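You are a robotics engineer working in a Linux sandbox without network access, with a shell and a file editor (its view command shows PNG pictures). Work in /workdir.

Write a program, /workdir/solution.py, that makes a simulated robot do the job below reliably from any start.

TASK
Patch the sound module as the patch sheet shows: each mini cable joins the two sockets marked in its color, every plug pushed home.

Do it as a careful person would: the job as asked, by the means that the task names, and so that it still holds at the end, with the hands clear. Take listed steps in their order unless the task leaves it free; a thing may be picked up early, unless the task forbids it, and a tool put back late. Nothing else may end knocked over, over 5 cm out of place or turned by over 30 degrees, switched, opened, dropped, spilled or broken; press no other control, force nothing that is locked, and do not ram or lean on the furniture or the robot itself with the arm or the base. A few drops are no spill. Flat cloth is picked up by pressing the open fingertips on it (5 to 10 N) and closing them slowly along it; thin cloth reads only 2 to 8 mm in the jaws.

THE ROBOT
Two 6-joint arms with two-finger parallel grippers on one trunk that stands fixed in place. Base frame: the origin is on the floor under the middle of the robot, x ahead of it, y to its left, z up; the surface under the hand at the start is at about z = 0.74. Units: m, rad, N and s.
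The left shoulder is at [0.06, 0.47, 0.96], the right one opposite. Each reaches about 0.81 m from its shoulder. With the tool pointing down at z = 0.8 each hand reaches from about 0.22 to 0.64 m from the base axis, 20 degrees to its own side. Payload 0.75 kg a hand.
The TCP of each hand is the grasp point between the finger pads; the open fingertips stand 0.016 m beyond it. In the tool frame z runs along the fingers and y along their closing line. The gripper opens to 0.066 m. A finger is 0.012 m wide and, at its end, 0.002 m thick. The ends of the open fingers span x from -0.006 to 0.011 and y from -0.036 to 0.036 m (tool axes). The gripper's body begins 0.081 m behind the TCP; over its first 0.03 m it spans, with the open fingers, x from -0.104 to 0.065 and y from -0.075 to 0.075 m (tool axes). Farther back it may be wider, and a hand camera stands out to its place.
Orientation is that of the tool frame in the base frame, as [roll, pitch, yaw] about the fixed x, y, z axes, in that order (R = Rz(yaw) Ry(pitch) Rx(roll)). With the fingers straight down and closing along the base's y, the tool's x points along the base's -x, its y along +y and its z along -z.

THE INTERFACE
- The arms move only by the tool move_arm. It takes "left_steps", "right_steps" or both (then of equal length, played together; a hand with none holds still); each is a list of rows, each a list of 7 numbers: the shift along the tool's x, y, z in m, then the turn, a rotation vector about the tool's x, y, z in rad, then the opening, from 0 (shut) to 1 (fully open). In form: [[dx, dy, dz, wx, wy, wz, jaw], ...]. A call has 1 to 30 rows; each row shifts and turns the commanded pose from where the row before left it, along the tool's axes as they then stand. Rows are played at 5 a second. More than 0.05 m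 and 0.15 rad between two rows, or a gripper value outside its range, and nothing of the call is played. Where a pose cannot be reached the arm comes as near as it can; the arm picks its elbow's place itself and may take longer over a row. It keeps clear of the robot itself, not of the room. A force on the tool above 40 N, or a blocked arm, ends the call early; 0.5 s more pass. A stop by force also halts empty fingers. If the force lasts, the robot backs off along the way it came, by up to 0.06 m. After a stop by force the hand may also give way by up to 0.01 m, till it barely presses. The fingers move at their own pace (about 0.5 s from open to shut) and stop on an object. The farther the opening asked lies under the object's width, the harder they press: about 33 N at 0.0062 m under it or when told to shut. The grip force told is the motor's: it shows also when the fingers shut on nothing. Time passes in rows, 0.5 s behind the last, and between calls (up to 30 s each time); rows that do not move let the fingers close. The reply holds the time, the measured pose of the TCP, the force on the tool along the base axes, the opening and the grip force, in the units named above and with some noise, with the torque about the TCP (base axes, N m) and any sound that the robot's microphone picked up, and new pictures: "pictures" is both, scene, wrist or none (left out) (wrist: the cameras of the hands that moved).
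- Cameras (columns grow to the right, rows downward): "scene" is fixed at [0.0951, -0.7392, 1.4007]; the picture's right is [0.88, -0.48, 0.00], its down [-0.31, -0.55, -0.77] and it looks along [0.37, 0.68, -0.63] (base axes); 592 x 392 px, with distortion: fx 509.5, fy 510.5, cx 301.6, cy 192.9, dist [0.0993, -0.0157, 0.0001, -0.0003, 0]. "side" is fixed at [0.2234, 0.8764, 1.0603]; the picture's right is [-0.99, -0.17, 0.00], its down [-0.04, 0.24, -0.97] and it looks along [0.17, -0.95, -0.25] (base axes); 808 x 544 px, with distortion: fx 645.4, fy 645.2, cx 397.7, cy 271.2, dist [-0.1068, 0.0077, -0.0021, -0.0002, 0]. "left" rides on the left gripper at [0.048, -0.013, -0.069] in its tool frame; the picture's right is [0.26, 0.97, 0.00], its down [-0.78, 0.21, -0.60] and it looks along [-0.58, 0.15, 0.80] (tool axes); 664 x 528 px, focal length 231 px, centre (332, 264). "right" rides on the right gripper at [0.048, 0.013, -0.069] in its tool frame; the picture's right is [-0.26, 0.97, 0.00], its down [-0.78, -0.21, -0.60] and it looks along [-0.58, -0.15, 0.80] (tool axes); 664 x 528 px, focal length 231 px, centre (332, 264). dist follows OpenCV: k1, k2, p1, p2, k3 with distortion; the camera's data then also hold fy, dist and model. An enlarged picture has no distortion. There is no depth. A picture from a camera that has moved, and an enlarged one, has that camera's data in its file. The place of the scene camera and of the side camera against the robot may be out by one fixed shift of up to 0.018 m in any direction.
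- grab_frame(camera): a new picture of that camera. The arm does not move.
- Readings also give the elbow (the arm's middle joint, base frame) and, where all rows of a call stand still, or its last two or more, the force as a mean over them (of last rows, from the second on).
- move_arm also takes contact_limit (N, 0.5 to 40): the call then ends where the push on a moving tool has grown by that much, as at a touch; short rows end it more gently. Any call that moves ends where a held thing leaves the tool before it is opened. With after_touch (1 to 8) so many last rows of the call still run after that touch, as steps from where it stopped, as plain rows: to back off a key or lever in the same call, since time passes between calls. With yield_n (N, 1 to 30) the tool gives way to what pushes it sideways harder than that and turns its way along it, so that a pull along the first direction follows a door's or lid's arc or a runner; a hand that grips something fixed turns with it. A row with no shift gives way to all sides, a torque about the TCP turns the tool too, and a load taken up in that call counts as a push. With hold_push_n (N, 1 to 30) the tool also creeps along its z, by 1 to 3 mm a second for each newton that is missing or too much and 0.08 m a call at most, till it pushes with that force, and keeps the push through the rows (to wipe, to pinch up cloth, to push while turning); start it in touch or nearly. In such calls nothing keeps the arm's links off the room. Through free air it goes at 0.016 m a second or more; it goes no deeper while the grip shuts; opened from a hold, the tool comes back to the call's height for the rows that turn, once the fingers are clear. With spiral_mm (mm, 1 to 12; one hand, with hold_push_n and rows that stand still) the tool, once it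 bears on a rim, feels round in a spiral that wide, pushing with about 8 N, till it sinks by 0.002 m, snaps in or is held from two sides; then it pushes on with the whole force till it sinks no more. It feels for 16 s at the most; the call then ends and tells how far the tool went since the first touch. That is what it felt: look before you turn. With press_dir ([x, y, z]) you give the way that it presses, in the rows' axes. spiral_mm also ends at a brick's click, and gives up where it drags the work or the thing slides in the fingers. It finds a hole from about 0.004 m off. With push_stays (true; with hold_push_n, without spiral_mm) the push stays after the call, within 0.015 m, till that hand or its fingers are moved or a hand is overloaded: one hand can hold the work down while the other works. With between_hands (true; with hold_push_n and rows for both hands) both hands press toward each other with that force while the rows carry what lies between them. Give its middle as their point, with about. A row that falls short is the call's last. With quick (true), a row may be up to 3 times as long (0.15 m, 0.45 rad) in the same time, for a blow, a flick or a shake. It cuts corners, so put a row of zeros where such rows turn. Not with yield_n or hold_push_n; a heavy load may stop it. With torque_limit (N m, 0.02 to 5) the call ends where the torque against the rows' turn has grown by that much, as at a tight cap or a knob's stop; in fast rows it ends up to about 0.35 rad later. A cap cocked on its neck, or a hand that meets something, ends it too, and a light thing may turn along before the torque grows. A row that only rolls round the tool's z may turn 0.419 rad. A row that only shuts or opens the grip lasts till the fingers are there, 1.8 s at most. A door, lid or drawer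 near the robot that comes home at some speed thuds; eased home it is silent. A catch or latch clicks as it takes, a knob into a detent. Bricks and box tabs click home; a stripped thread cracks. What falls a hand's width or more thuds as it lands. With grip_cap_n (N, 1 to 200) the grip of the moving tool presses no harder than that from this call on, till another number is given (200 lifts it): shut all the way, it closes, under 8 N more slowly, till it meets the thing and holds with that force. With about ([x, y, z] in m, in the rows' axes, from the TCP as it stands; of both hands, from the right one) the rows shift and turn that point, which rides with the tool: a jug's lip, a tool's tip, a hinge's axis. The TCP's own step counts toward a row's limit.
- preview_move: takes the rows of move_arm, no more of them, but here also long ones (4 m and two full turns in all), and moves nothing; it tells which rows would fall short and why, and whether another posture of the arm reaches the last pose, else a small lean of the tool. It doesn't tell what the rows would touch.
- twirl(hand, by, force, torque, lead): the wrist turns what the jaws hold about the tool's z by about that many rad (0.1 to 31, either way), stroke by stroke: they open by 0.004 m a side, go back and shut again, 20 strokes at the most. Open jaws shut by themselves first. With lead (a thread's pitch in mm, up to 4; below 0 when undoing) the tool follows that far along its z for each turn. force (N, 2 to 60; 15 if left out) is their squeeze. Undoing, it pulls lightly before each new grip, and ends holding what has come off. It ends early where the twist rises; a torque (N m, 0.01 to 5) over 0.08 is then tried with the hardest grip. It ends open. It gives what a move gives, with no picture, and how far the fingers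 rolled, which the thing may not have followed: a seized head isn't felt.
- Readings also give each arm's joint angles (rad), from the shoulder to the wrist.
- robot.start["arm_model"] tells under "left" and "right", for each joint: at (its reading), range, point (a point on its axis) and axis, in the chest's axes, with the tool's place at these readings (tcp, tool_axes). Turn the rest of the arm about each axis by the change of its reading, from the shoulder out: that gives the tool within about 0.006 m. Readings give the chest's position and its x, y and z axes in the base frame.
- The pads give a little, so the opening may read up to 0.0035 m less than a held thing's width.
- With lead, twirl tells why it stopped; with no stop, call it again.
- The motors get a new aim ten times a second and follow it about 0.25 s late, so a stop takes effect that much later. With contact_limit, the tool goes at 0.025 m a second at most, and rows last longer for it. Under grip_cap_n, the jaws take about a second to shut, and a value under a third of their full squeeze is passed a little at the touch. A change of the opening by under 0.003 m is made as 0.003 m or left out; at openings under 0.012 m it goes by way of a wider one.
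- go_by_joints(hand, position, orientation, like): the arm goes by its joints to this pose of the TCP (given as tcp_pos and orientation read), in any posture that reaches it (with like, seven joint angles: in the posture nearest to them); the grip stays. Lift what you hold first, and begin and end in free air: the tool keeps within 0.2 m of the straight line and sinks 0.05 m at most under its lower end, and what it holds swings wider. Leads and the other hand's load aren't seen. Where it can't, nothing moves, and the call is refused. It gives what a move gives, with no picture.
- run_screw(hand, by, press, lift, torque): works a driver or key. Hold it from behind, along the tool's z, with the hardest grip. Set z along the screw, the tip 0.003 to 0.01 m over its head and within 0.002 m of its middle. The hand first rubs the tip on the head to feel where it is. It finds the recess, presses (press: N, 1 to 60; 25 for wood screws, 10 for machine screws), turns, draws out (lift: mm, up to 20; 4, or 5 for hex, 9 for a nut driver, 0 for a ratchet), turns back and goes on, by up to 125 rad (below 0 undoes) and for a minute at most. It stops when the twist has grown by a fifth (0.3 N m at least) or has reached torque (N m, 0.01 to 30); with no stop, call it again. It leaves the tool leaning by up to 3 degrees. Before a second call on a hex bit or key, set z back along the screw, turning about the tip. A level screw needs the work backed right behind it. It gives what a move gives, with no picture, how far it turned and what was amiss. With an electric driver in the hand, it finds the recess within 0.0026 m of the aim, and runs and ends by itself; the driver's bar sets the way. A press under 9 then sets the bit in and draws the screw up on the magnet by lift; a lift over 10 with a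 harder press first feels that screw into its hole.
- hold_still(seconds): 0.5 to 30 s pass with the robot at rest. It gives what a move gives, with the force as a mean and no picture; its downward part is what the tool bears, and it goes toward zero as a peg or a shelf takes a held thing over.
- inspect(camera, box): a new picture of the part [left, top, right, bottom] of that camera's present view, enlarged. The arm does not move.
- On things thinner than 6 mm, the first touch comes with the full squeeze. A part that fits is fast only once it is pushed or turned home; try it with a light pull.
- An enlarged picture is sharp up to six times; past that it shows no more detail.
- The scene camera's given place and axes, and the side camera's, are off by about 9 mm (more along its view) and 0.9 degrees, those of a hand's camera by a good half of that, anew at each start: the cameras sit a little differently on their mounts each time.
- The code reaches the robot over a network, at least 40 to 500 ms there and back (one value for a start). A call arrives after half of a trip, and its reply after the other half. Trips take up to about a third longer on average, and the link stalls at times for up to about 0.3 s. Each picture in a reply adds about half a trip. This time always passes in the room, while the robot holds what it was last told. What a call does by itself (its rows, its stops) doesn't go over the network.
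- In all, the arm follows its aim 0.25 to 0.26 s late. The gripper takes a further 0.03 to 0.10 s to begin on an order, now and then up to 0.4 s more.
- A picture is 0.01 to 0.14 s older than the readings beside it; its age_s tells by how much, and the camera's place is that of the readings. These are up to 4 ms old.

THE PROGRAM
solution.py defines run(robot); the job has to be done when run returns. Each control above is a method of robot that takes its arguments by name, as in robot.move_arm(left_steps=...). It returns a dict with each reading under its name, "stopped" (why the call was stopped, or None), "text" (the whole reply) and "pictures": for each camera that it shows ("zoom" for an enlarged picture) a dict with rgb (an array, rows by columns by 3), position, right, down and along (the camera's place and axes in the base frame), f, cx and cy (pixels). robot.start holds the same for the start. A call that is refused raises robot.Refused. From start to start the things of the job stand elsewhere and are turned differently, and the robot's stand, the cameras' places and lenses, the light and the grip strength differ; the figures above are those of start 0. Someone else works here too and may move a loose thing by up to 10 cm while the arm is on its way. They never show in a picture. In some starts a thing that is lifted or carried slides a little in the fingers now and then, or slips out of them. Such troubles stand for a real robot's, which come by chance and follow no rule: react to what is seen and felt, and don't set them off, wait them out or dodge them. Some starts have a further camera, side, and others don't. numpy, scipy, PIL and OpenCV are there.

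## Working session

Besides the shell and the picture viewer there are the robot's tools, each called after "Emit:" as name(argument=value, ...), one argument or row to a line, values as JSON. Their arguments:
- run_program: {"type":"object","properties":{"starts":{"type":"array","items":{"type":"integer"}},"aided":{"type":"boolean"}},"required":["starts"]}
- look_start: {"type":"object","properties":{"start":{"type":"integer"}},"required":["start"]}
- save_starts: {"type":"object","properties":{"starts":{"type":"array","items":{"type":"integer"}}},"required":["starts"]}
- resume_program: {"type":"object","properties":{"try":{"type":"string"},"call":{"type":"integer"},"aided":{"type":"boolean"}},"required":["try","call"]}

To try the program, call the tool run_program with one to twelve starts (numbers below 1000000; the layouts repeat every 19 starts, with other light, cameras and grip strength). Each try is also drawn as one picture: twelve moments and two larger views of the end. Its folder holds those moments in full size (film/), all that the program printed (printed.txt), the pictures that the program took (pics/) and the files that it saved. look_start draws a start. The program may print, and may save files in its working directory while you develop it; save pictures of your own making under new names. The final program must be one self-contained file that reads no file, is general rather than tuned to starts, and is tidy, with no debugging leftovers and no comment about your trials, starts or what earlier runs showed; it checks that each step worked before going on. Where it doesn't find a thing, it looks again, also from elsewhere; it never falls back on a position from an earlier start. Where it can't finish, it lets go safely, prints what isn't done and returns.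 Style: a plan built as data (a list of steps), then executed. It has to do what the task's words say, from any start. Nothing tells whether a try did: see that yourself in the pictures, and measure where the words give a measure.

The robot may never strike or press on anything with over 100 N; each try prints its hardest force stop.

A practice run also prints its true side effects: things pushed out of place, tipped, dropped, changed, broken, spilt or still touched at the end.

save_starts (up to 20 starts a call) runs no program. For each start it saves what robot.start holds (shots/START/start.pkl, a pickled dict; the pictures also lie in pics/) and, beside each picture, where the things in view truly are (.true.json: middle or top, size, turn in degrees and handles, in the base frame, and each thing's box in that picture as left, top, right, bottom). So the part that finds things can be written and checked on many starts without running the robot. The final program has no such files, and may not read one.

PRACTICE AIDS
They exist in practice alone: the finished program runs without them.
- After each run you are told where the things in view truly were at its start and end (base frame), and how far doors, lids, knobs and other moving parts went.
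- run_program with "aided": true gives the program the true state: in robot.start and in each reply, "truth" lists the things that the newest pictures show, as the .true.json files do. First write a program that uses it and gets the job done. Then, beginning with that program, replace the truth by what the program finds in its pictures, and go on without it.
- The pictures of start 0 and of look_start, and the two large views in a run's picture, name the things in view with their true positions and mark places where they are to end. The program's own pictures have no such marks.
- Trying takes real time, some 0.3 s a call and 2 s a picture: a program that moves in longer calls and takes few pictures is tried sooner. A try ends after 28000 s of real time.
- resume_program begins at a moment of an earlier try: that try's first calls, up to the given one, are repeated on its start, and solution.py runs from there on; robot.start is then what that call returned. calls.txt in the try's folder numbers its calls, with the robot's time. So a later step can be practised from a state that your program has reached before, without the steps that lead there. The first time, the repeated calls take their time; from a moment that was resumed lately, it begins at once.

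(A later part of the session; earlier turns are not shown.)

```bash
cd /workdir; cat src/j_socket.py src/k_job.py src/l_run.py
```

```text
# ---------------------------------------------------------------- plugging in

End = collections.namedtuple("End", "arm socket hold cost")
HOVER, FREE_DEPTH, INSIDE = 0.009, 0.007, 0.0036
OVERLOOK = shift((-0.055, 0, 0.08))
# Where to land the pin, try after try: (ahead, aside) from the hole. A picture tells its distance least well.
LANDINGS = np.array([(-2.5, 0), (-2, 0), (-4.5, 0), (0, 0), (-2.5, 2), (-2.5, -2), (-2.5, 0)]) / 1000
# A light zigzag forward over the panel, row by row: the tip's advance, the hand's roll, the depth that is asked.
ZIGZAG = np.transpose([np.interp(np.arange(13), (0, 8, 12), (0, 0.0042, 0.0042)),
                       np.interp(np.arange(13), (0, 8, 12), (0.12, 0.12, 0.05)) * np.sin(np.arange(13) * np.pi / 2),
                       np.interp(np.arange(13), (0, 8, 12), (0.004, 0.006, 0.008))])


def stations(seats):
    """Where a hand passes that plugs in: at its seat, over it, and on its way back."""
    return np.array([seats, OVERLOOK @ seats, retracted(seats, 0.03), retracted(seats, 0.08)])


class Patching:
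    """Puts a cable's two pins into their sockets and pushes them home.

    Neither is pushed home before both are in, so that a cable can always be lifted off and gripped anew.
    """

    def __init__(self, rig, handling):
        self.rig, self.handling, self.world, self.arms = rig, handling, rig.world, rig.arms
        self.order = ()
        self.panel_seen = {}  # for each arm, the panel's pose as its camera last saw it

    def seats(self, arm, socket, held, standing=None):
        """Tool poses that have a held plug home in a socket, and their costs; other plugs are standing in some sockets."""
        headings = np.arange(-110, 111, 5) * DEG
        poses = upright(held, self.world.socket(socket), PIN, headings)
        joints, margins = arm.solve(stations(poses))
        margins[1:] += 0.06
        standing = set(self.world.entered if standing is None else standing) - {socket}
        gaps = self.world.gaps(arm, joints, 0.02, self.world.boxes(standing)).min(0)
        # A push is commanded well below the seat, and the robot refuses commands near its own body.
        gaps = np.c_[gaps, self.world.gaps(arm, arm.solve(shift(-0.06 * Z) @ poses)[0], 0.02, BODY)]
        return poses, (2 * crowding(gaps, 0.025).sum(1) + 3 * cramp(margins.min(0) / 1.6)
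                       + 0.5 * (headings - joints[0, :, 0]) ** 2 + 0.3 * headings ** 2)

    def share_out(self, sockets, standing=None):
        """A cable's ends, each with its best hold and that hold's cost: the left socket goes to the left hand."""
        return [min((End(arm, socket, hold, self.seats(arm, socket, hold.plug(), standing)[1].min()) for hold in INSERTS),
                    key=lambda end: end.cost + 6 * end.hold.angle)
                for arm, socket in zip(self.arms, sorted(sockets, key=lambda socket: socket[::-1]))]

    def choose_order(self):
        """Sort the cables from left to right and from the back, unless another order leaves the hands much more room."""
        wiring = self.world.wiring
        plain = sorted(wiring, key=lambda colour: max((column, -row) for row, column in wiring[colour]))

        @functools.cache
        def cost(colour, earlier):
            ends = self.share_out(wiring[colour], [socket for other in earlier for socket in wiring[other]])
            return sum(end.cost ** 2 for end in ends) + 4 * (colour != plain[len(earlier)])

        self.order = min(itertools.permutations(plain),
                         key=lambda order: sum(cost(colour, frozenset(order[:k])) for k, colour in enumerate(order)))
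        print('   order', self.order)  # DEV

    def ready(self, end):
        """Whether a hand holds its plug so that it can put it into its socket; less will do once the other plug is home."""
        grip = end.arm.grip
        if not grip:
            return False
        allowed = 2 if self.world.seated.intersection(self.world.wiring[grip.colour]) else 1
        return grip.misfit() < allowed and self.seats(end.arm, end.socket, grip.plug)[1].min() < 9 * allowed

    def take_ends(self, ends):
        """Pass the held cable between the hands till both are ready."""
        for _ in range(5):
            unready = [end for end in ends if not self.ready(end)]
            if not unready:
                return
            end = min(unready, key=lambda end: (bool(end.arm.grip), end.arm.pose[2, 3]))
            self.handling.take_hanging(end.arm, end.hold)
        raise Trouble("the plugs sit badly in the hands")

    def hover(self, ends):
        """Bring the hands over their sockets, so that both have room to go down; a hand whose pin is in stays."""
        if all(arm.grip for arm in self.arms) and max(arm.pose[2, 3] for arm in self.arms) > HANGING_Z + 0.15:
            self.handling.spread()
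        options = []
        for end in ends:
            arm = end.arm
            if arm.grip and arm.grip.socket:
                options.append((arm.pose[None], np.zeros(1)))
                continue
            arm.jaw = 0 if arm.grip else NARROW / FULL_OPENING
            poses, costs = self.seats(arm, end.socket, arm.grip.plug if self.ready(end) else end.hold.plug())
            best = np.argsort(costs + self.rig.whim * self.rig.chance.normal(size=len(costs)))[:14]
            options.append((poses[best], costs[best]))
        left, right = (arm.solve(stations(poses))[0] for arm, (poses, _) in zip(self.arms, options))
        gaps = gap_between(self.arms, (left[[0, 0, 1, 3], :, None], right[[0, 1, 1, 0], None])).min(0)
        costs = options[0][1][:, None] + options[1][1] + 6 * crowding(gaps, 0.035)
        if costs.min() == np.inf:
            raise Trouble("the hands cannot reach the sockets")
        print('   hover', costs.min().round(2), gaps.flat[costs.argmin()].round(3))  # DEV
        goals = {arm: arm.solve(OVERLOOK @ poses[best])[0]
                 for arm, (poses, _), best in zip(self.arms, options, np.unravel_index(costs.argmin(), costs.shape))
                 if not (arm.grip and arm.grip.socket)}
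        self.rig.route(goals)
        for end in ends:
            if end.arm in goals:
                self.see_panel(end.arm, end.socket)

    def see_panel(self, arm, socket):
        """Find the panel afresh in a wide picture, if need be from farther back; notices when the module has been moved."""
        marks = [(PANEL.dot(seated) + 0.014 * Z, self.world.entered[seated]) for seated in self.world.seated]
        for spread in (0.05, 0.15):
            picture = self.rig.look(arm, self.world.socket(socket) + 0.02 * Z, 0.3 + spread)
            guesses = frame(about(X, np.array([0, 4, -4]) * DEG)) @ inverse(picture.pose) @ self.world.panel
            sightings = (PANEL.find(picture, guess, spread, marks) for guess in guesses)
            seen = next((seen for seen in sightings if seen is not None), None)
            if seen is not None:
                self.panel_seen[arm] = picture.pose @ seen
                print('   panel', ((self.panel_seen[arm] - self.world.panel)[:3, 3] * 1e3).round(1), PANEL.last[1], round(PANEL.last[2], 2))  # DEV
                if length(carry(self.panel_seen[arm], PANEL.dot(socket)) - self.world.socket(socket)) < 0.04:
                    return
                self.world.place_panel([levelled(picture.pose, seen)])
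                raise Trouble("the module has moved")
            print('   panel not seen')  # DEV
            self.rig.withdraw(arm, 0.05)
        raise Trouble("the panel was not seen")

    def pin(self, arm, socket):
        """The held plug's frame relative to its socket, as the panel was last seen."""
        return inverse(self.panel_seen[arm] @ shift(PANEL.dot(socket))) @ arm.pose @ arm.grip.plug

    def see_pin(self, arm, socket):
        """The same from a new picture of the plug and the panel."""
        target = (carry(self.panel_seen[arm], PANEL.dot(socket)) + carry(arm.pose, arm.grip.plug[:3, 3])) / 2
        for size, spread in ((0.14, 0.015), (0.3, 0.02)):
            picture = self.rig.look(arm, target, size)
            seen = PANEL.find(picture, inverse(picture.pose) @ self.panel_seen[arm], spread)
            if seen is not None:
                self.panel_seen[arm] = picture.pose @ seen
                if not fit_grip(arm, picture):
                    self.handling.see_grip(arm)
                p = self.pin(arm, socket); print('   pin', (p[:3, 3] * 1e3).round(1), np.degrees(p[:2, 2]).round(1), PANEL.last[1], round(PANEL.last[2], 2), arm.force, len(arm.grip.sightings))  # DEV
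                return self.pin(arm, socket)
        raise Trouble("the panel was lost from sight")

    def shifted(self, arm, ways):
        """The tool's pose, shifted along the panel's axes."""
        return shift(np.asarray(ways) @ self.world.panel[:3, :3].T) @ arm.pose

    def line_up(self, arm, socket):
        """By sight, bring the pin's tip a little over the socket with the plug square to the panel."""
        pin = self.pin(arm, socket)
        for height in (0.03, HOVER, HOVER, HOVER):
            tip = carry(arm.pose, arm.grip.plug[:3, 3])
            turn = aligning(arm.pose[:3, :3] @ arm.grip.plug[:3, 2], -self.panel_seen[arm][:3, 2])
            pose = shift(tip) @ frame(turn) @ shift(-tip) @ arm.pose
            way = height * Z - pin[:3, 3]
            self.rig.straight(arm, shift(self.world.panel[:3, :3] @ way) @ pose, pace=0.4)
            self.panel_seen[arm] = shift((self.world.panel - self.panel_seen[arm])[:3, :3] @ way) @ self.panel_seen[arm]
            pin = self.see_pin(arm, socket)
            if arm.grip.misfit() > 2:
                raise Trouble(f"the {arm.grip.colour} plug has shifted in the {arm.name} hand")
            if length(pin[:3, 3] - HOVER * Z) < 0.005 and length(pin[:2, 2]) < 4 * DEG:
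                return

    def steering(self, arm):
        """Joint turns that move the pin's tip.

        First for a metre along each of the panel's axes, by the shoulder and the wrist; then for a metre down by
        the shoulder alone, and how far that takes the tip aside. The other joints rest, and so add no play.
        """
        tip, rear = ((arm.slopes(point) @ self.world.panel[:3, :3]).T for point in on_axis(arm.grip.plug, np.array([0, 0.003])))
        down = SHOULDER / -tip[2, 1]
        return np.linalg.pinv(np.vstack([tip * (SHOULDER + WRIST), (rear - tip) * WRIST]))[:, :3], down, tip @ down + Z

    def feel(self, arm, socket, landing):
        """Aim the tip with the wrist, land it short of the hole, and rub it across till it drops in."""
        ahead = level(arm.pose[:3, 2] @ self.world.panel[:3, :3])
        spot = landing @ (ahead, np.cross(Z, ahead))
        for left in range(4, -1, -1):
            way = spot - self.pin(arm, socket)[:3, 3]
            steer, down, drift = self.steering(arm)
            turns = steer @ way
            height = turns[1] / down[1]
            miss, low = length((way + drift * way[2])[:2]), min(-way[2], height) < 0.004
            print('      aim', ((way + drift * way[2])[:2] * 1e3).round(1), round(height * 1e3, 1), (turns * 1e3).round(1))  # DEV
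            if not left or (miss < 0.002 and not low):
                break
            turns = down * (min(-way[2], height) - HOVER) if low else turns * WRIST
            self.rig.nudge(arm, np.outer((0.4, 0.8, 1), turns))
            self.see_pin(arm, socket)
        rub = ZIGZAG @ (steer @ ahead, np.eye(6)[5], down)
        q = arm.joints  # DEV
        self.rig.nudge(arm, np.vstack([turns * WRIST + np.outer((0.3, 0.8), height * down), turns + rub]), free=False)
        print('      feel', ((arm.joints - q) * 1e3).round(1), ((turns + rub[-1]) * 1e3).round(1), (arm.lead * 1e3).round(1))  # DEV
        pin = self.see_pin(arm, socket)
        if -0.0055 < pin[2, 3] < -0.002 and length(pin[:2, 3]) < 0.003:
            # In the mouth: wiggle it deeper.
            self.rig.nudge(arm, np.outer((0.4, 0.8, 1, 1, 1), steer @ (0, 0, -0.009 - pin[2, 3]))
                           + np.outer((0.06, 0, -0.06, 0, 0), np.eye(6)[5]), free=False)
            print('      wiggle')  # DEV
            pin = self.see_pin(arm, socket)
        return pin

    def enter(self, end):
        """Get the pin into its socket."""
        arm, socket = end.arm, end.socket
        self.line_up(arm, socket)
        for landing in LANDINGS:
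            print('    try', landing * 1e3)  # DEV
            pin = self.feel(arm, socket, landing)
            if pin[2, 3] < -INSIDE and length(pin[:2, 3]) < 0.0045:
                self.world.entered[socket], arm.grip.socket = arm.grip.colour, socket
                return
            if length(pin[:2, 2]) > 7 * DEG or length(pin[:2, 3]) > 0.009:
                self.line_up(arm, socket)
        raise Trouble(f"the {arm.grip.colour} plug did not find its socket")

    def take_standing(self, end):
        """Grip a plug that stands in its socket, unless the hand holds it already."""
        arm, socket = end.arm, end.socket
        if arm.grip:
            return
        seated, colour = socket in self.world.seated, self.world.entered[socket]
        plug = self.panel_seen[arm] @ plug_frame(PANEL.dot(socket), -Z, PIN if seated else FREE_DEPTH)
        if not seated:
            del self.world.entered[socket]
        self.handling.home_in(arm, colour, plug, end.hold, (0.0022, 0.003, 0.0022))
        self.handling.shut(arm, colour, end.hold)
        self.world.entered[socket], arm.grip.socket = colour, socket

    def push_home(self, end):
        """Push the entered plug till it snaps in, and let go of it; one that jams rights itself then."""
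        arm, socket = end.arm, end.socket
        self.take_standing(end)
        colour = arm.grip.colour
        for force in (30, 37, 0):
            pin = self.see_pin(arm, socket)
            if pin[2, 3] > 0.001 - INSIDE or length(pin[:2, 3]) > 0.007:
                arm.grip.socket = None
                del self.world.entered[socket]
                raise Trouble(f"the {colour} plug has left its socket")
            home = pin[2, 3] < -PIN
            if force and not home:
                way = np.r_[-0.7 * on_axis(pin, 0.03)[:2].clip(-0.004, 0.004), -PIN - pin[2, 3]]
                poses = self.shifted(arm, np.outer((0.4, 0.8, 1, 1, 1, 1, 1), way))
                home = "snap" in self.rig.press(arm, poses, force * np.array([0.25, 0.6, 1, 1, 1, 0.5, 0]))["text"]
                print('   push', force, home, (way * 1e3).round(1), arm.force); home and self.see_pin(arm, socket)  # DEV
            if home:
                self.world.seated.add(socket)
                break
        arm.grip = None
        self.rig.set_jaw(arm, NARROW)
        self.rig.withdraw(arm, 0.08)
        if not home:
            raise Trouble(f"the {colour} plug did not go home")

    def draw_out(self, end):
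        """Take a plug straight out of its socket again; lets go of one that stays."""
        arm, socket = end.arm, end.socket
        self.take_standing(end)
        for force in (6, 12, 20):
            if socket in self.world.seated:
                poses = shift(np.outer((0.4, 0.8, 1, 1), PIN * Z)) @ arm.pose
                if "pop" in self.rig.press(arm, poses, -force * np.array([0.3, 0.7, 1, 0]))["text"]:
                    self.world.seated.remove(socket)
        if socket in self.world.seated:
            arm.grip = None
            raise Trouble(f"the {self.world.entered[socket]} plug does not come out")
        arm.grip.socket = None
        del self.world.entered[socket]
        self.rig.straight(arm, shift(0.05 * Z) @ arm.pose, pace=0.35)
        self.handling.see_grip(arm)


# -------------------------------------------------------------------- the job

Step = collections.namedtuple("Step", "subject action arguments", defaults=[()])
PATIENCE = 8


class Job:
    """Builds the plan from the present state of things, and anew after every trouble."""

    def __init__(self, robot):
        self.world = World()
        self.rig = Rig(robot, self.world)
        self.arms = self.rig.arms
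        self.survey = Survey(self.rig)
        self.handling = Handling(self.rig, self.survey)
        self.patching = Patching(self.rig, self.handling)
        self.troubles = collections.Counter()

    def cable_steps(self, colour):
        """The steps that are left for one cable."""
        patching, sockets = self.patching, self.world.wiring[colour]
        if self.world.seated.issuperset(sockets):
            return []
        ends = patching.share_out(sockets)
        held = [end for end in ends if end.arm.grip and end.arm.grip.colour == colour]
        entered = [end for end in ends if end.socket in self.world.entered]
        steps = []
        if not all(end in entered or (end in held and patching.ready(end)) for end in ends):
            if entered:
                steps = [(patching.hover, ends)] * (entered[0] not in held) + [(patching.draw_out, entered.pop())]
            elif not held:
                steps = [(self.handling.pick, colour)]
            steps.append((patching.take_ends, ends))
        if not all(end in entered and end in held for end in ends):
            steps.append((patching.hover, ends))
        steps += [(patching.enter, end) for end in ends if end not in entered]
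        steps += [(patching.push_home, end) for end in ends[::-1] if end not in entered or end.socket not in self.world.seated]
        return [Step(colour, action, arguments) for action, *arguments in steps]

    def plan(self):
        """The steps that are left; what has given too much trouble is left out."""
        if not self.patching.order:
            steps = [Step("survey", action) for action in
                     (self.survey.find_module, self.survey.read_sheet, self.survey.find_cables, self.patching.choose_order)]
        else:
            steps = [step for colour in self.patching.order for step in self.cable_steps(colour)]
        return [step for step in steps if self.troubles[step.subject] < PATIENCE]

    def recover(self, subject):
        """Get the hands clear of whatever went wrong, and see what they still hold."""
        for arm in self.arms:
            low = arm.pose[2, 3] < PANEL_Z + 0.07
            if arm.grip and not arm.grip.socket:
                self.rig.set_jaw(arm, 0, grip_cap_n=200)
                if low:
                    self.rig.straight(arm, shift(0.04 * Z) @ arm.pose, pace=0.35)
                self.handling.see_grip(arm)
            elif not arm.grip and (low or arm.jaw == 0 or self.rig.other(arm).grip):
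                self.rig.set_jaw(arm, max(NARROW, arm.opening), grip_cap_n=200)
                self.rig.withdraw(arm, 0.06)
        if self.troubles[subject] >= PATIENCE:
            self.handling.lay_down()

    def perform(self, steps):
        """Carry steps out till one goes wrong."""
        for step in steps:
            self.rig.whim = 0.3 * min(self.troubles[step.subject], 4)
            try:
                step.action(*step.arguments)
            except (Trouble, self.rig.robot.Refused) as trouble:
                print(f"{step.subject}: {trouble}")
                self.troubles[step.subject] += 1
                for _ in range(3):
                    with contextlib.suppress(Trouble, self.rig.robot.Refused):
                        return self.recover(step.subject)
                return

    def finish(self):
        """Let go of everything, park the hands and tell what is not done."""
        self.perform([Step("parking", self.handling.lay_down)])
        for arm in self.arms:
            arm.grip, arm.jaw = None, 1.0
        self.perform([Step("parking", self.rig.route, ({arm: arm.home for arm in self.arms},))])
        if not self.world.wiring:
            print("Not done: the module and its patch sheet could not be made out.")
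        for colour, sockets in self.world.wiring.items():
            if not all(socket in self.world.seated for socket in sockets):
                print(f"Not done: the {colour} cable is not patched.")


def run(robot):
    job = Job(robot)
    while plan := job.plan():
        job.perform(plan)
    job.finish()
```

```bash
cd /workdir; for s in 0 1 2 3 5 7 9 10 11 12 17 18; do echo "== $s: $(head -1 runs/028_start$s/out.txt | cut -c1-60) ... $(tail -1 runs/028_start$s/out.txt| cut -c1-100)"; done; cut -c1-170 runs/028_start3/out.txt
```

```text
== 0:    order ('green', 'yellow', 'red', 'purple', 'blue', 'orang ... end 17:46:46 194.6 {(1, 1), (1, 2)}
== 1:    order ('green', 'yellow', 'purple', 'blue', 'red', 'orang ... end 17:43:23 138.1 {(1, 1), (1, 2)}
== 2:    order ('green', 'yellow', 'red', 'purple', 'blue', 'orang ... end 17:40:36 159.1 {(1, 1), (1, 2)}
== 3:    order ('green', 'yellow', 'red', 'purple', 'blue', 'orang ... end 17:38:47 123.8 {(1, 1), (1, 2)}
== 5:    order ('green', 'yellow', 'red', 'purple', 'blue', 'orang ... end 17:53:59 269.1 {(1, 1), (1, 2)}
== 7:    order ('green', 'yellow', 'red', 'purple', 'blue', 'orang ... end 17:49:54 268.3 set()
== 9:    order ('green', 'blue', 'yellow', 'red', 'purple', 'orang ... end 17:56:55 268.0 set()
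== 10:    order ('green', 'yellow', 'red', 'purple', 'blue', 'orang ... end 17:33:58 113.8 set()
== 11:    order ('green', 'yellow', 'red', 'purple', 'blue', 'orang ... end 17:34:03 116.3 set()
== 12:    order ('green', 'yellow', 'red', 'purple', 'blue', 'orang ... end 17:54:59 253.6 set()
== 17:    order ('green', 'yellow', 'red', 'purple', 'blue', 'orang ... end 17:50:10 220.1 set()
== 18:    order ('green', 'yellow', 'red', 'purple', 'blue', 'orang ... end 17:54:27 223.7 {(1, 1), (1, 2)}
   order ('green', 'yellow', 'red', 'purple', 'blue', 'orange')
[8 t=8 cpu=10 w=17:23:03] pick green
      option left 1.1 0.0 0
      option left 3.9 0.09 0
   pick [1.08, inf, 3.85, inf] left [0.473 0.266 0.736] 95.0 0.029
   home [-40.9  -2.4  -2.6] 0.0 [-0.88  0.47 -0.01] [ 0.2 -0.9  2.3]
   home [-19.4   1.4   0.9] 0.0 [-0.87  0.48 -0.03] [-4.7  1.5  0.8]
   home [-1.  -0.7 -3.4] 0.0 [-0.86  0.5   0.  ] [ 0.5 -0.5  1.8]
   touch 1.5 0.7566 [-19.1  11.1  20.6]
   shut 0.0093 [ 4.5 -0.9 -2.8]
   grip 0.69 [  3.   -5.8 -31.1] [  94.4 -179.2]
[24 t=34 cpu=11 w=17:25:14] take_hanging right
   approach 0 20 0.034 [ 1.12  0.08  1.62 -0.61  0.72  0.36] [0.44  0.02  0.973] [ 0. -0. -1.]
   approach 0 -20 0.041 [ 0.64  0.19  1.57  0.85  0.63 -0.52] [0.474 0.001 1.002] [-0.01  0.13 -0.99]
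   home [-53.7   3.6  49.8] 2.2 [-0.02  0.08 -1.  ] [-4.6 -3.1 -1.8]
   home [-12.2   0.8  12. ] 1.7 [ 0.02  0.13 -0.99] [-3.9 -5.  -1.1]
   home [-0.3  0.7 -0.5] 3.0 [-0.04  0.08 -1.  ] [-4.4 -4.2 -0.7]
   shut 0.0093 [-3.2 -2.8  0.6]
   grip 0.83 [  1.2   0.1 -31.7] [48.4 -4.8]
[36 t=50 cpu=11 w=17:27:01] take_hanging left
   stretched [ 0.004 -0.001  0.236] 0.0104 [0.8 0.1 1.2] [ 1.3 -0.4 -3.3]
   approach -50 -20 0.037 [-0.8   0.19  1.5  -0.58  0.71  1.59] [ 0.417 -0.033  0.997] [ 0.26  0.05 -0.96]
   home [-38.9   4.6  73. ] 4.2 [ 0.31 -0.03 -0.95] [ 1.   0.3 -2.4]
   home [-16.2  -0.7   6.6] 2.6 [ 0.31 -0.   -0.95] [-4.5  3.7 -0.6]
   home [ 2.   1.2 -2.2] 6.4 [ 0.3  -0.06 -0.95] [-3.7  4.5 -0.2]
   shut 0.0095 [-2.9  3.8 -0.7]
   grip 0.92 [ -1.5   2.7 -28. ] [42.7 -8.6]
[51 t=71 cpu=12 w=17:29:57] hover
[51 t=71 cpu=12 w=17:29:57] spread
   hover 4.76 0.025
   panel [-22.6  -2.4 -11. ] 288 0.86
   panel [-12.6   9.7  -3.4] 285 0.89
[57 t=81 cpu=13 w=17:31:29] enter ('left', (1, 1), 48)
   grip 0.89 [ -1.6   2.  -28.3] [41.8 -7.2]
   pin [ 2.8 -0.1 30.6] [ 0.9 -0.5] 254 0.83 [-5.   3.2  1. ] 2
   grip 0.92 [ -1.4   0.8 -28.9] [40.4 -6.8]
   pin [-1.6 -2.5  8.6] [ 0.5 -0.5] 240 0.8 [1.4 0.9 2. ] 3
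    try [-2.5  0. ]
      aim [3.1 3.7] 6.7 [  0.   12.    0.   28.6 -18.2 -44.9]
   grip 0.92 [ -1.4   1.  -28.9] [38.4 -6.2]
   pin [0.3 1.1 3.2] [ 0.3 -0.5] 225 0.81 [-3.3  2.2  2.2] 4
      aim [-0.2  0.8] 2.6 [ 0.   4.6  0.   9.9  0.6 -8.3]
   grip 0.97 [ -1.4   0.8 -29. ] [38.7 -6.1]
   pin [ 3.3 -0.5  9.4] [ 1.3 -1.7] 241 0.83 [ 1.5 -1.9 -3. ] 5
      aim [-1.6  1.6] 7.7 [  0.   13.6   0.   23.1   7.5 -12.2]
   grip 1.0 [ -1.4   0.5 -29.2] [38.5 -6. ]
   pin [ 2.3 -0.3  9.1] [ 1.8 -2.1] 231 0.8 [ 3.3 -1.9 -3.7] 6
      aim [-0.7  1.4] 7.8 [  0.   13.8   0.   18.2   3.1 -12.8]
      feel [  1.1  27.3  -9.8 -28.1   3.7  14.5] [  0.   33.9  -0.  -29.8  -2.7  23.8] [ -1.1  29.2   9.8  -5.7 -11.4  13.3]
   grip 0.91 [ -1.2   0.3 -28.8] [53.  -6.9]
   pin [-0.4  3.9 -0.7] [-2.7 11.1] 217 0.81 [-6.2  1.9  7.5] 1
   grip 1.0 [ -1.3   1.1 -28.5] [54.2 -7.1]
   pin [ 0.8  5.  29.3] [-0.5  1.2] 267 0.83 [ 4.4 -2.5 -3.3] 2
   grip 0.87 [ -1.3   1.3 -28.7] [57.4 -8.2]
   pin [-0.4 -0.6  8.5] [-0.4  1.1] 260 0.81 [0.7 0.  1.6] 3
    try [-2.  0.]
      aim [2.1 1.4] 7.7 [  0.   13.8   0.   -0.7 -12.5  -7.5]
   grip 0.94 [ -1.3   1.1 -28.5] [52.2 -6.3]
   pin [ 0.5 -0.2  7. ] [-0.2  0.4] 253 0.8 [-3.   1.8  2. ] 4
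      aim [0.9 1.2] 6.0 [ 0.  10.7 -0.   6.4 -7.3 -8.8]
      feel [  1.1  31.8  -4.3 -62.2  11.3  39.3] [  0.   34.6   0.  -49.7   2.1  32.7] [-1.1 24.9  4.3  8.5 -4.2 -2.7]
   grip 0.97 [ -1.    0.  -28.7] [54.6 -3.5]
   pin [ 1.4 -2.9 -3.7] [0.5 0.4] 214 0.73 [-1.5  2.1  5.9] 1
[77 t=102 cpu=16 w=17:35:08] enter ('right', (1, 2), 48)
   grip 1.0 [  1.9   3.1 -30.6] [51.4 -3.1]
   pin [ 1.1  0.6 35.5] [-1.4  0.1] 116 0.8 [-4.3 -6.5  2.2] 2
   grip 1.0 [  1.7   2.4 -30.8] [50.7 -3.3]
   pin [-3.2  0.1  8.6] [-1.2 -0.1] 142 0.72 [0.7 1.5 1. ] 3
    try [-2.5  0. ]
      aim [2.2 0.2] 10.7 [  0.   15.4  -0.  -32.3  -3.1  31.8]
   grip 0.97 [  1.8   2.9 -30.6] [49.  -3.7]
   pin [-0.9  0.6  8.2] [0.2 0.7] 143 0.75 [-1.  -1.6  0.8] 4
      aim [-0.1 -0.4] 7.8 [ 0.  11.3  0.   3.6  2.4 -2. ]
      feel [ -0.5  22.4   4.  -75.2 -21.8  63.1] [  0.   29.9  -0.  -58.4 -15.2  49.6] [ 0.5 32.4 -4.  12.8  1.5 -9.4]
   grip 1.0 [  1.7   2.3 -30.8] [51.5 -2.9]
   pin [ 1.   0.4 -3.5] [0.4 0.3] 146 0.75 [0.9 1.2 2.9] 5
      wiggle
   grip 0.94 [  1.9   2.6 -30.7] [54.4 -2.9]
   pin [ 1.9  1.1 -4.4] [0.8 0.5] 144 0.73 [-1.4 -1.   4.9] 6
[87 t=113 cpu=17 w=17:37:06] push_home ('right', (1, 2), 48)
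   grip 1.0 [  1.8   2.3 -30.8] [54.8 -3. ]
   pin [ 2.   1.1 -4.4] [0.5 0.4] 146 0.74 [-1.4 -1.   4.9] 7
   HEARD 89 heard: snap
   push 30 True [-1.2 -0.7 -9.6] [-2.  -4.9  7.5]
   grip 1.0 [  1.6   1.4 -30.9] [51.2 -2.7]
   pin [  0.8   0.2 -14.7] [0.6 0. ] 135 0.71 [-2.  -4.9  7.5] 8
[92 t=118 cpu=17 w=17:38:06] push_home ('left', (1, 1), 48)
   grip 0.97 [ -1.1   0.4 -28.7] [57.5 -4.1]
   pin [ 0.9 -2.1 -4.9] [-0.   1.7] 208 0.7 [0.5 0.2 6.7] 2
   HEARD 94 heard: snap
   push 30 True [-0.6  2.1 -9.1] [0.7 0.8 5.6]
   grip 0.9 [ -1.3   0.9 -28.4] [44.1 -0.4]
   pin [  2.9  -5.4 -14.1] [ 5.8 -9.1] 169 0.64 [0.7 0.8 5.6] 1
end 17:38:47 123.8 {(1, 1), (1, 2)}
```

```bash
cd /workdir; for s in 0 1 2 3 5 7 9 10 11 12 17 18; do echo "== $s: $(grep -m1 'w=' runs/028_start$s/out.txt | cut -c1-60) ... $(tail -1 runs/028_start$s/out.txt| cut -c1-100)"; done; cat > exp/lg.sh <<'E'
#!/bin/bash
cut -c1-${W:-130} /workdir/runs/$1/out.txt | sed -E 's/ cpu=[0-9]+ w=[0-9:]+//; s/ +/ /g' | grep -v -E "^ (${X:-zzz}|option|aim|feel)" 
E
for s in 10 11; do echo "=== $s"; exp/lg.sh 028_start$s; done
```

```text
== 0: [8 t=8 cpu=10 w=17:22:00] pick green ... end 17:46:46 194.6 {(1, 1), (1, 2)}
== 1: [8 t=9 cpu=9 w=17:24:23] pick green ... end 17:43:23 138.1 {(1, 1), (1, 2)}
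== 2: [8 t=10 cpu=10 w=17:22:09] pick green ... end 17:40:36 159.1 {(1, 1), (1, 2)}
== 3: [8 t=8 cpu=10 w=17:23:03] pick green ... end 17:38:47 123.8 {(1, 1), (1, 2)}
== 5: [8 t=9 cpu=10 w=17:22:09] pick green ... end 17:53:59 269.1 {(1, 1), (1, 2)}
== 7: [8 t=10 cpu=10 w=17:22:09] pick green ... end 17:49:54 268.3 set()
== 9: [8 t=10 cpu=9 w=17:23:19] pick green ... end 17:56:55 268.0 set()
== 10: [8 t=8 cpu=9 w=17:23:09] pick green ... end 17:33:58 113.8 set()
== 11: [8 t=10 cpu=9 w=17:24:19] pick green ... end 17:34:03 116.3 set()
== 12: [8 t=10 cpu=9 w=17:24:27] pick green ... end 17:54:59 253.6 set()
== 17: [8 t=10 cpu=9 w=17:23:12] pick green ... end 17:50:10 220.1 set()
== 18: [8 t=8 cpu=10 w=17:24:19] pick green ... end 17:54:27 223.7 {(1, 1), (1, 2)}
=== 10
 order ('green', 'yellow', 'red', 'purple', 'blue', 'orange')
[8 t=8] pick green
 pick [0.43, 5.1, 0.4, inf] left [0.233 0.232 0.745] 85.0 0.029
 home [-45.5 -0. 3.8] 0.0 [-1. 0.04 0.01] [-1.8 2.7 1.7]
 home [-17.7 -0.3 -4.4] 0.0 [-1. 0.03 0.06] [ 1.3 -0.3 2.2]
 not seen 0.025
 home [-2.7 2.2 3.4] 0.0 [-0.97 0.03 0.23] [-1.9 1.7 2. ]
 home [ 0.8 -0.2 -5.1] 0.0 [-1. 0.03 0.01] [1.2 0.5 2. ]
 not seen 0.025
 home [ 2.1 -1. 4. ] 0.0 [-0.98 0.05 0.17] [-1.7 2.5 1.8]
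 touch 1.0 0.7566 [-10.4 11.4 33.2]
 STOPPED 30 stopped in row 1 (left hand): the force on the tool passed its limit at 46 N (the readings are from after the stop);
 neighbour 0.0223
 touch 4.4 0.7565 [-6. 6.1 11.5]
 shut 0.0095 [ 1.2 -0.7 -1.9]
 grip 0.94 [ 2.3 -5.3 -32.7] [85.4 -3.1]
[41 t=50] take_hanging right
 approach -10 20 0.034 [ 1.35 0.03 1.68 -0.79 0.91 0.69] [0.363 0.02 0.973] [ 0. -0. -1.]
 approach 30 -20 0.039 [ 0.65 0.54 0.88 0.72 1.53 -0.58] [ 0.375 -0.002 0.994] [-0.13 -0.2 -0.97]
 not seen 0.045
 not seen 0.06
 not seen 0.11
green: the green plug is not where it was expected
[52 t=69] recover green
 grip 0.88 [ 2.6 -6.1 -33.1] [81.5 -0.3]
[56 t=72] take_hanging right
 approach -10 10 0.072 [ 1.29 -0.1 2.32 -2.16 0.58 2.2 ] [0.363 0.02 0.973] [ 0. -0. -1.]
 not seen 0.07
 approach -30 0 0.068 [ 1.34 0.25 1.86 -1.79 0.96 1.96] [0.41 0.017 1.018] [ 0.18 -0.1 -0.98]
 home [-85. 16.3 -33.8] 5.1 [ 0.19 0.07 -0.98] [-1.4 -4.9 -0.2]
 not seen 0.025
 not seen 0.06
 not seen 0.11
green: the green plug is not where it was expected
[71 t=94] recover green
 grip 0.74 [ 2.8 -6.7 -32.7] [83.5 1.1]
[75 t=97] take_hanging right
 approach 10 -20 0.034 [ 0.68 0.03 1.68 0.79 0.91 -0.69] [0.363 0.02 0.973] [ 0. -0. -1.]
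 approach 50 -20 0.041 [ 0.54 0.72 0.83 1.07 1.7 -1.01] [0.364 0.002 0.985] [-0.21 0.07 -0.98]
 home [-59.8 4.8 47.6] 7.4 [-0.36 -0.11 -0.93] [-8.7 -4.9 -2.5]
 home [-16.2 -0.9 11.7] 2.2 [-0.35 -0.07 -0.94] [-8.5 -6.6 -2.4]
 home [ 0.8 1.2 -0.7] 9.8 [-0.29 -0.26 -0.92] [0.8 0.2 1.6]
green: the right hand cannot go straight there
[84 t=110] recover green
 grip 0.82 [ 2.6 -7.2 -34.6] [68.7 -0.4]
end 17:33:58 113.8 set()
=== 11
 order ('green', 'yellow', 'red', 'purple', 'blue', 'orange')
[8 t=10] pick green
 pick [0.71, 4.63, 0.99, 3.72] left [0.236 0.21 0.738] 85.0 0.025
 home [-39.1 -12.4 5.7] 0.0 [-0.76 0.64 0.09] [0.3 0. 2. ]
 home [-17.4 -4.7 0.2] 0.0 [-0.75 0.62 0.23] [1. 0.2 2.5]
 home [-0.3 -1.8 -1. ] 0.0 [-0.76 0.65 0.02] [-1.2 3.2 1.8]
 touch 4.9 0.7541 [-4.3 9. 17.9]
 shut 0.0094 [ 1.5 -2.9 -3.7]
 grip 0 [ -0.5 -0.2 -21.6] [25.6 6.8]
[24 t=40] take_hanging right
 approach -10 20 0.034 [ 1.46 -0.05 1.77 -0.81 0.91 0.72] [0.31 0.02 0.973] [ 0. -0. -1.]
 not seen 0.07
 not seen 0.06
 not seen 0.11
 approach 0 20 0.034 [ 1.35 -0.14 1.54 -0.51 1. 0.21] [0.31 0.02 1.073] [ 0. -0. -1.]
 not seen 0.07
 not seen 0.06
 not seen 0.11
green: the green plug is not where it was expected
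[39 t=64] recover green
 grip 0 [ -0.8 2.1 -27.6] [55.6 4.9]
[43 t=68] take_hanging right
 approach 40 -20 0.034 [ 0.61 0.37 1.19 0.89 1.51 -1.06] [0.31 0.02 0.973] [ 0. -0. -1.]
 not seen 0.07
 not seen 0.06
green: the right hand cannot reach the hanging plug
[50 t=80] recover green
 grip 0 [ 0.1 -3.1 -27.2] [ 99.8 -154.4]
[54 t=84] take_hanging right
 approach -20 0 0.07 [ 1.53 -0.11 2.32 -1.86 0.78 2.22] [0.31 0.02 0.973] [ 0. -0. -1.]
 not seen 0.07
 not seen 0.06
 not seen 0.11
 approach -50 10 0.072 [ 1.73 0.29 1.44 -1.32 1.51 1.54] [0.31 0.02 1.073] [ 0. -0. -1.]
 not seen 0.07
 not seen 0.06
 not seen 0.11
green: the green plug is not where it was expected
[70 t=112] recover green
 grip 0 [ 0.5 -2.4 -27.6] [ 98.5 -173.5]
end 17:34:03 116.3 set()
```

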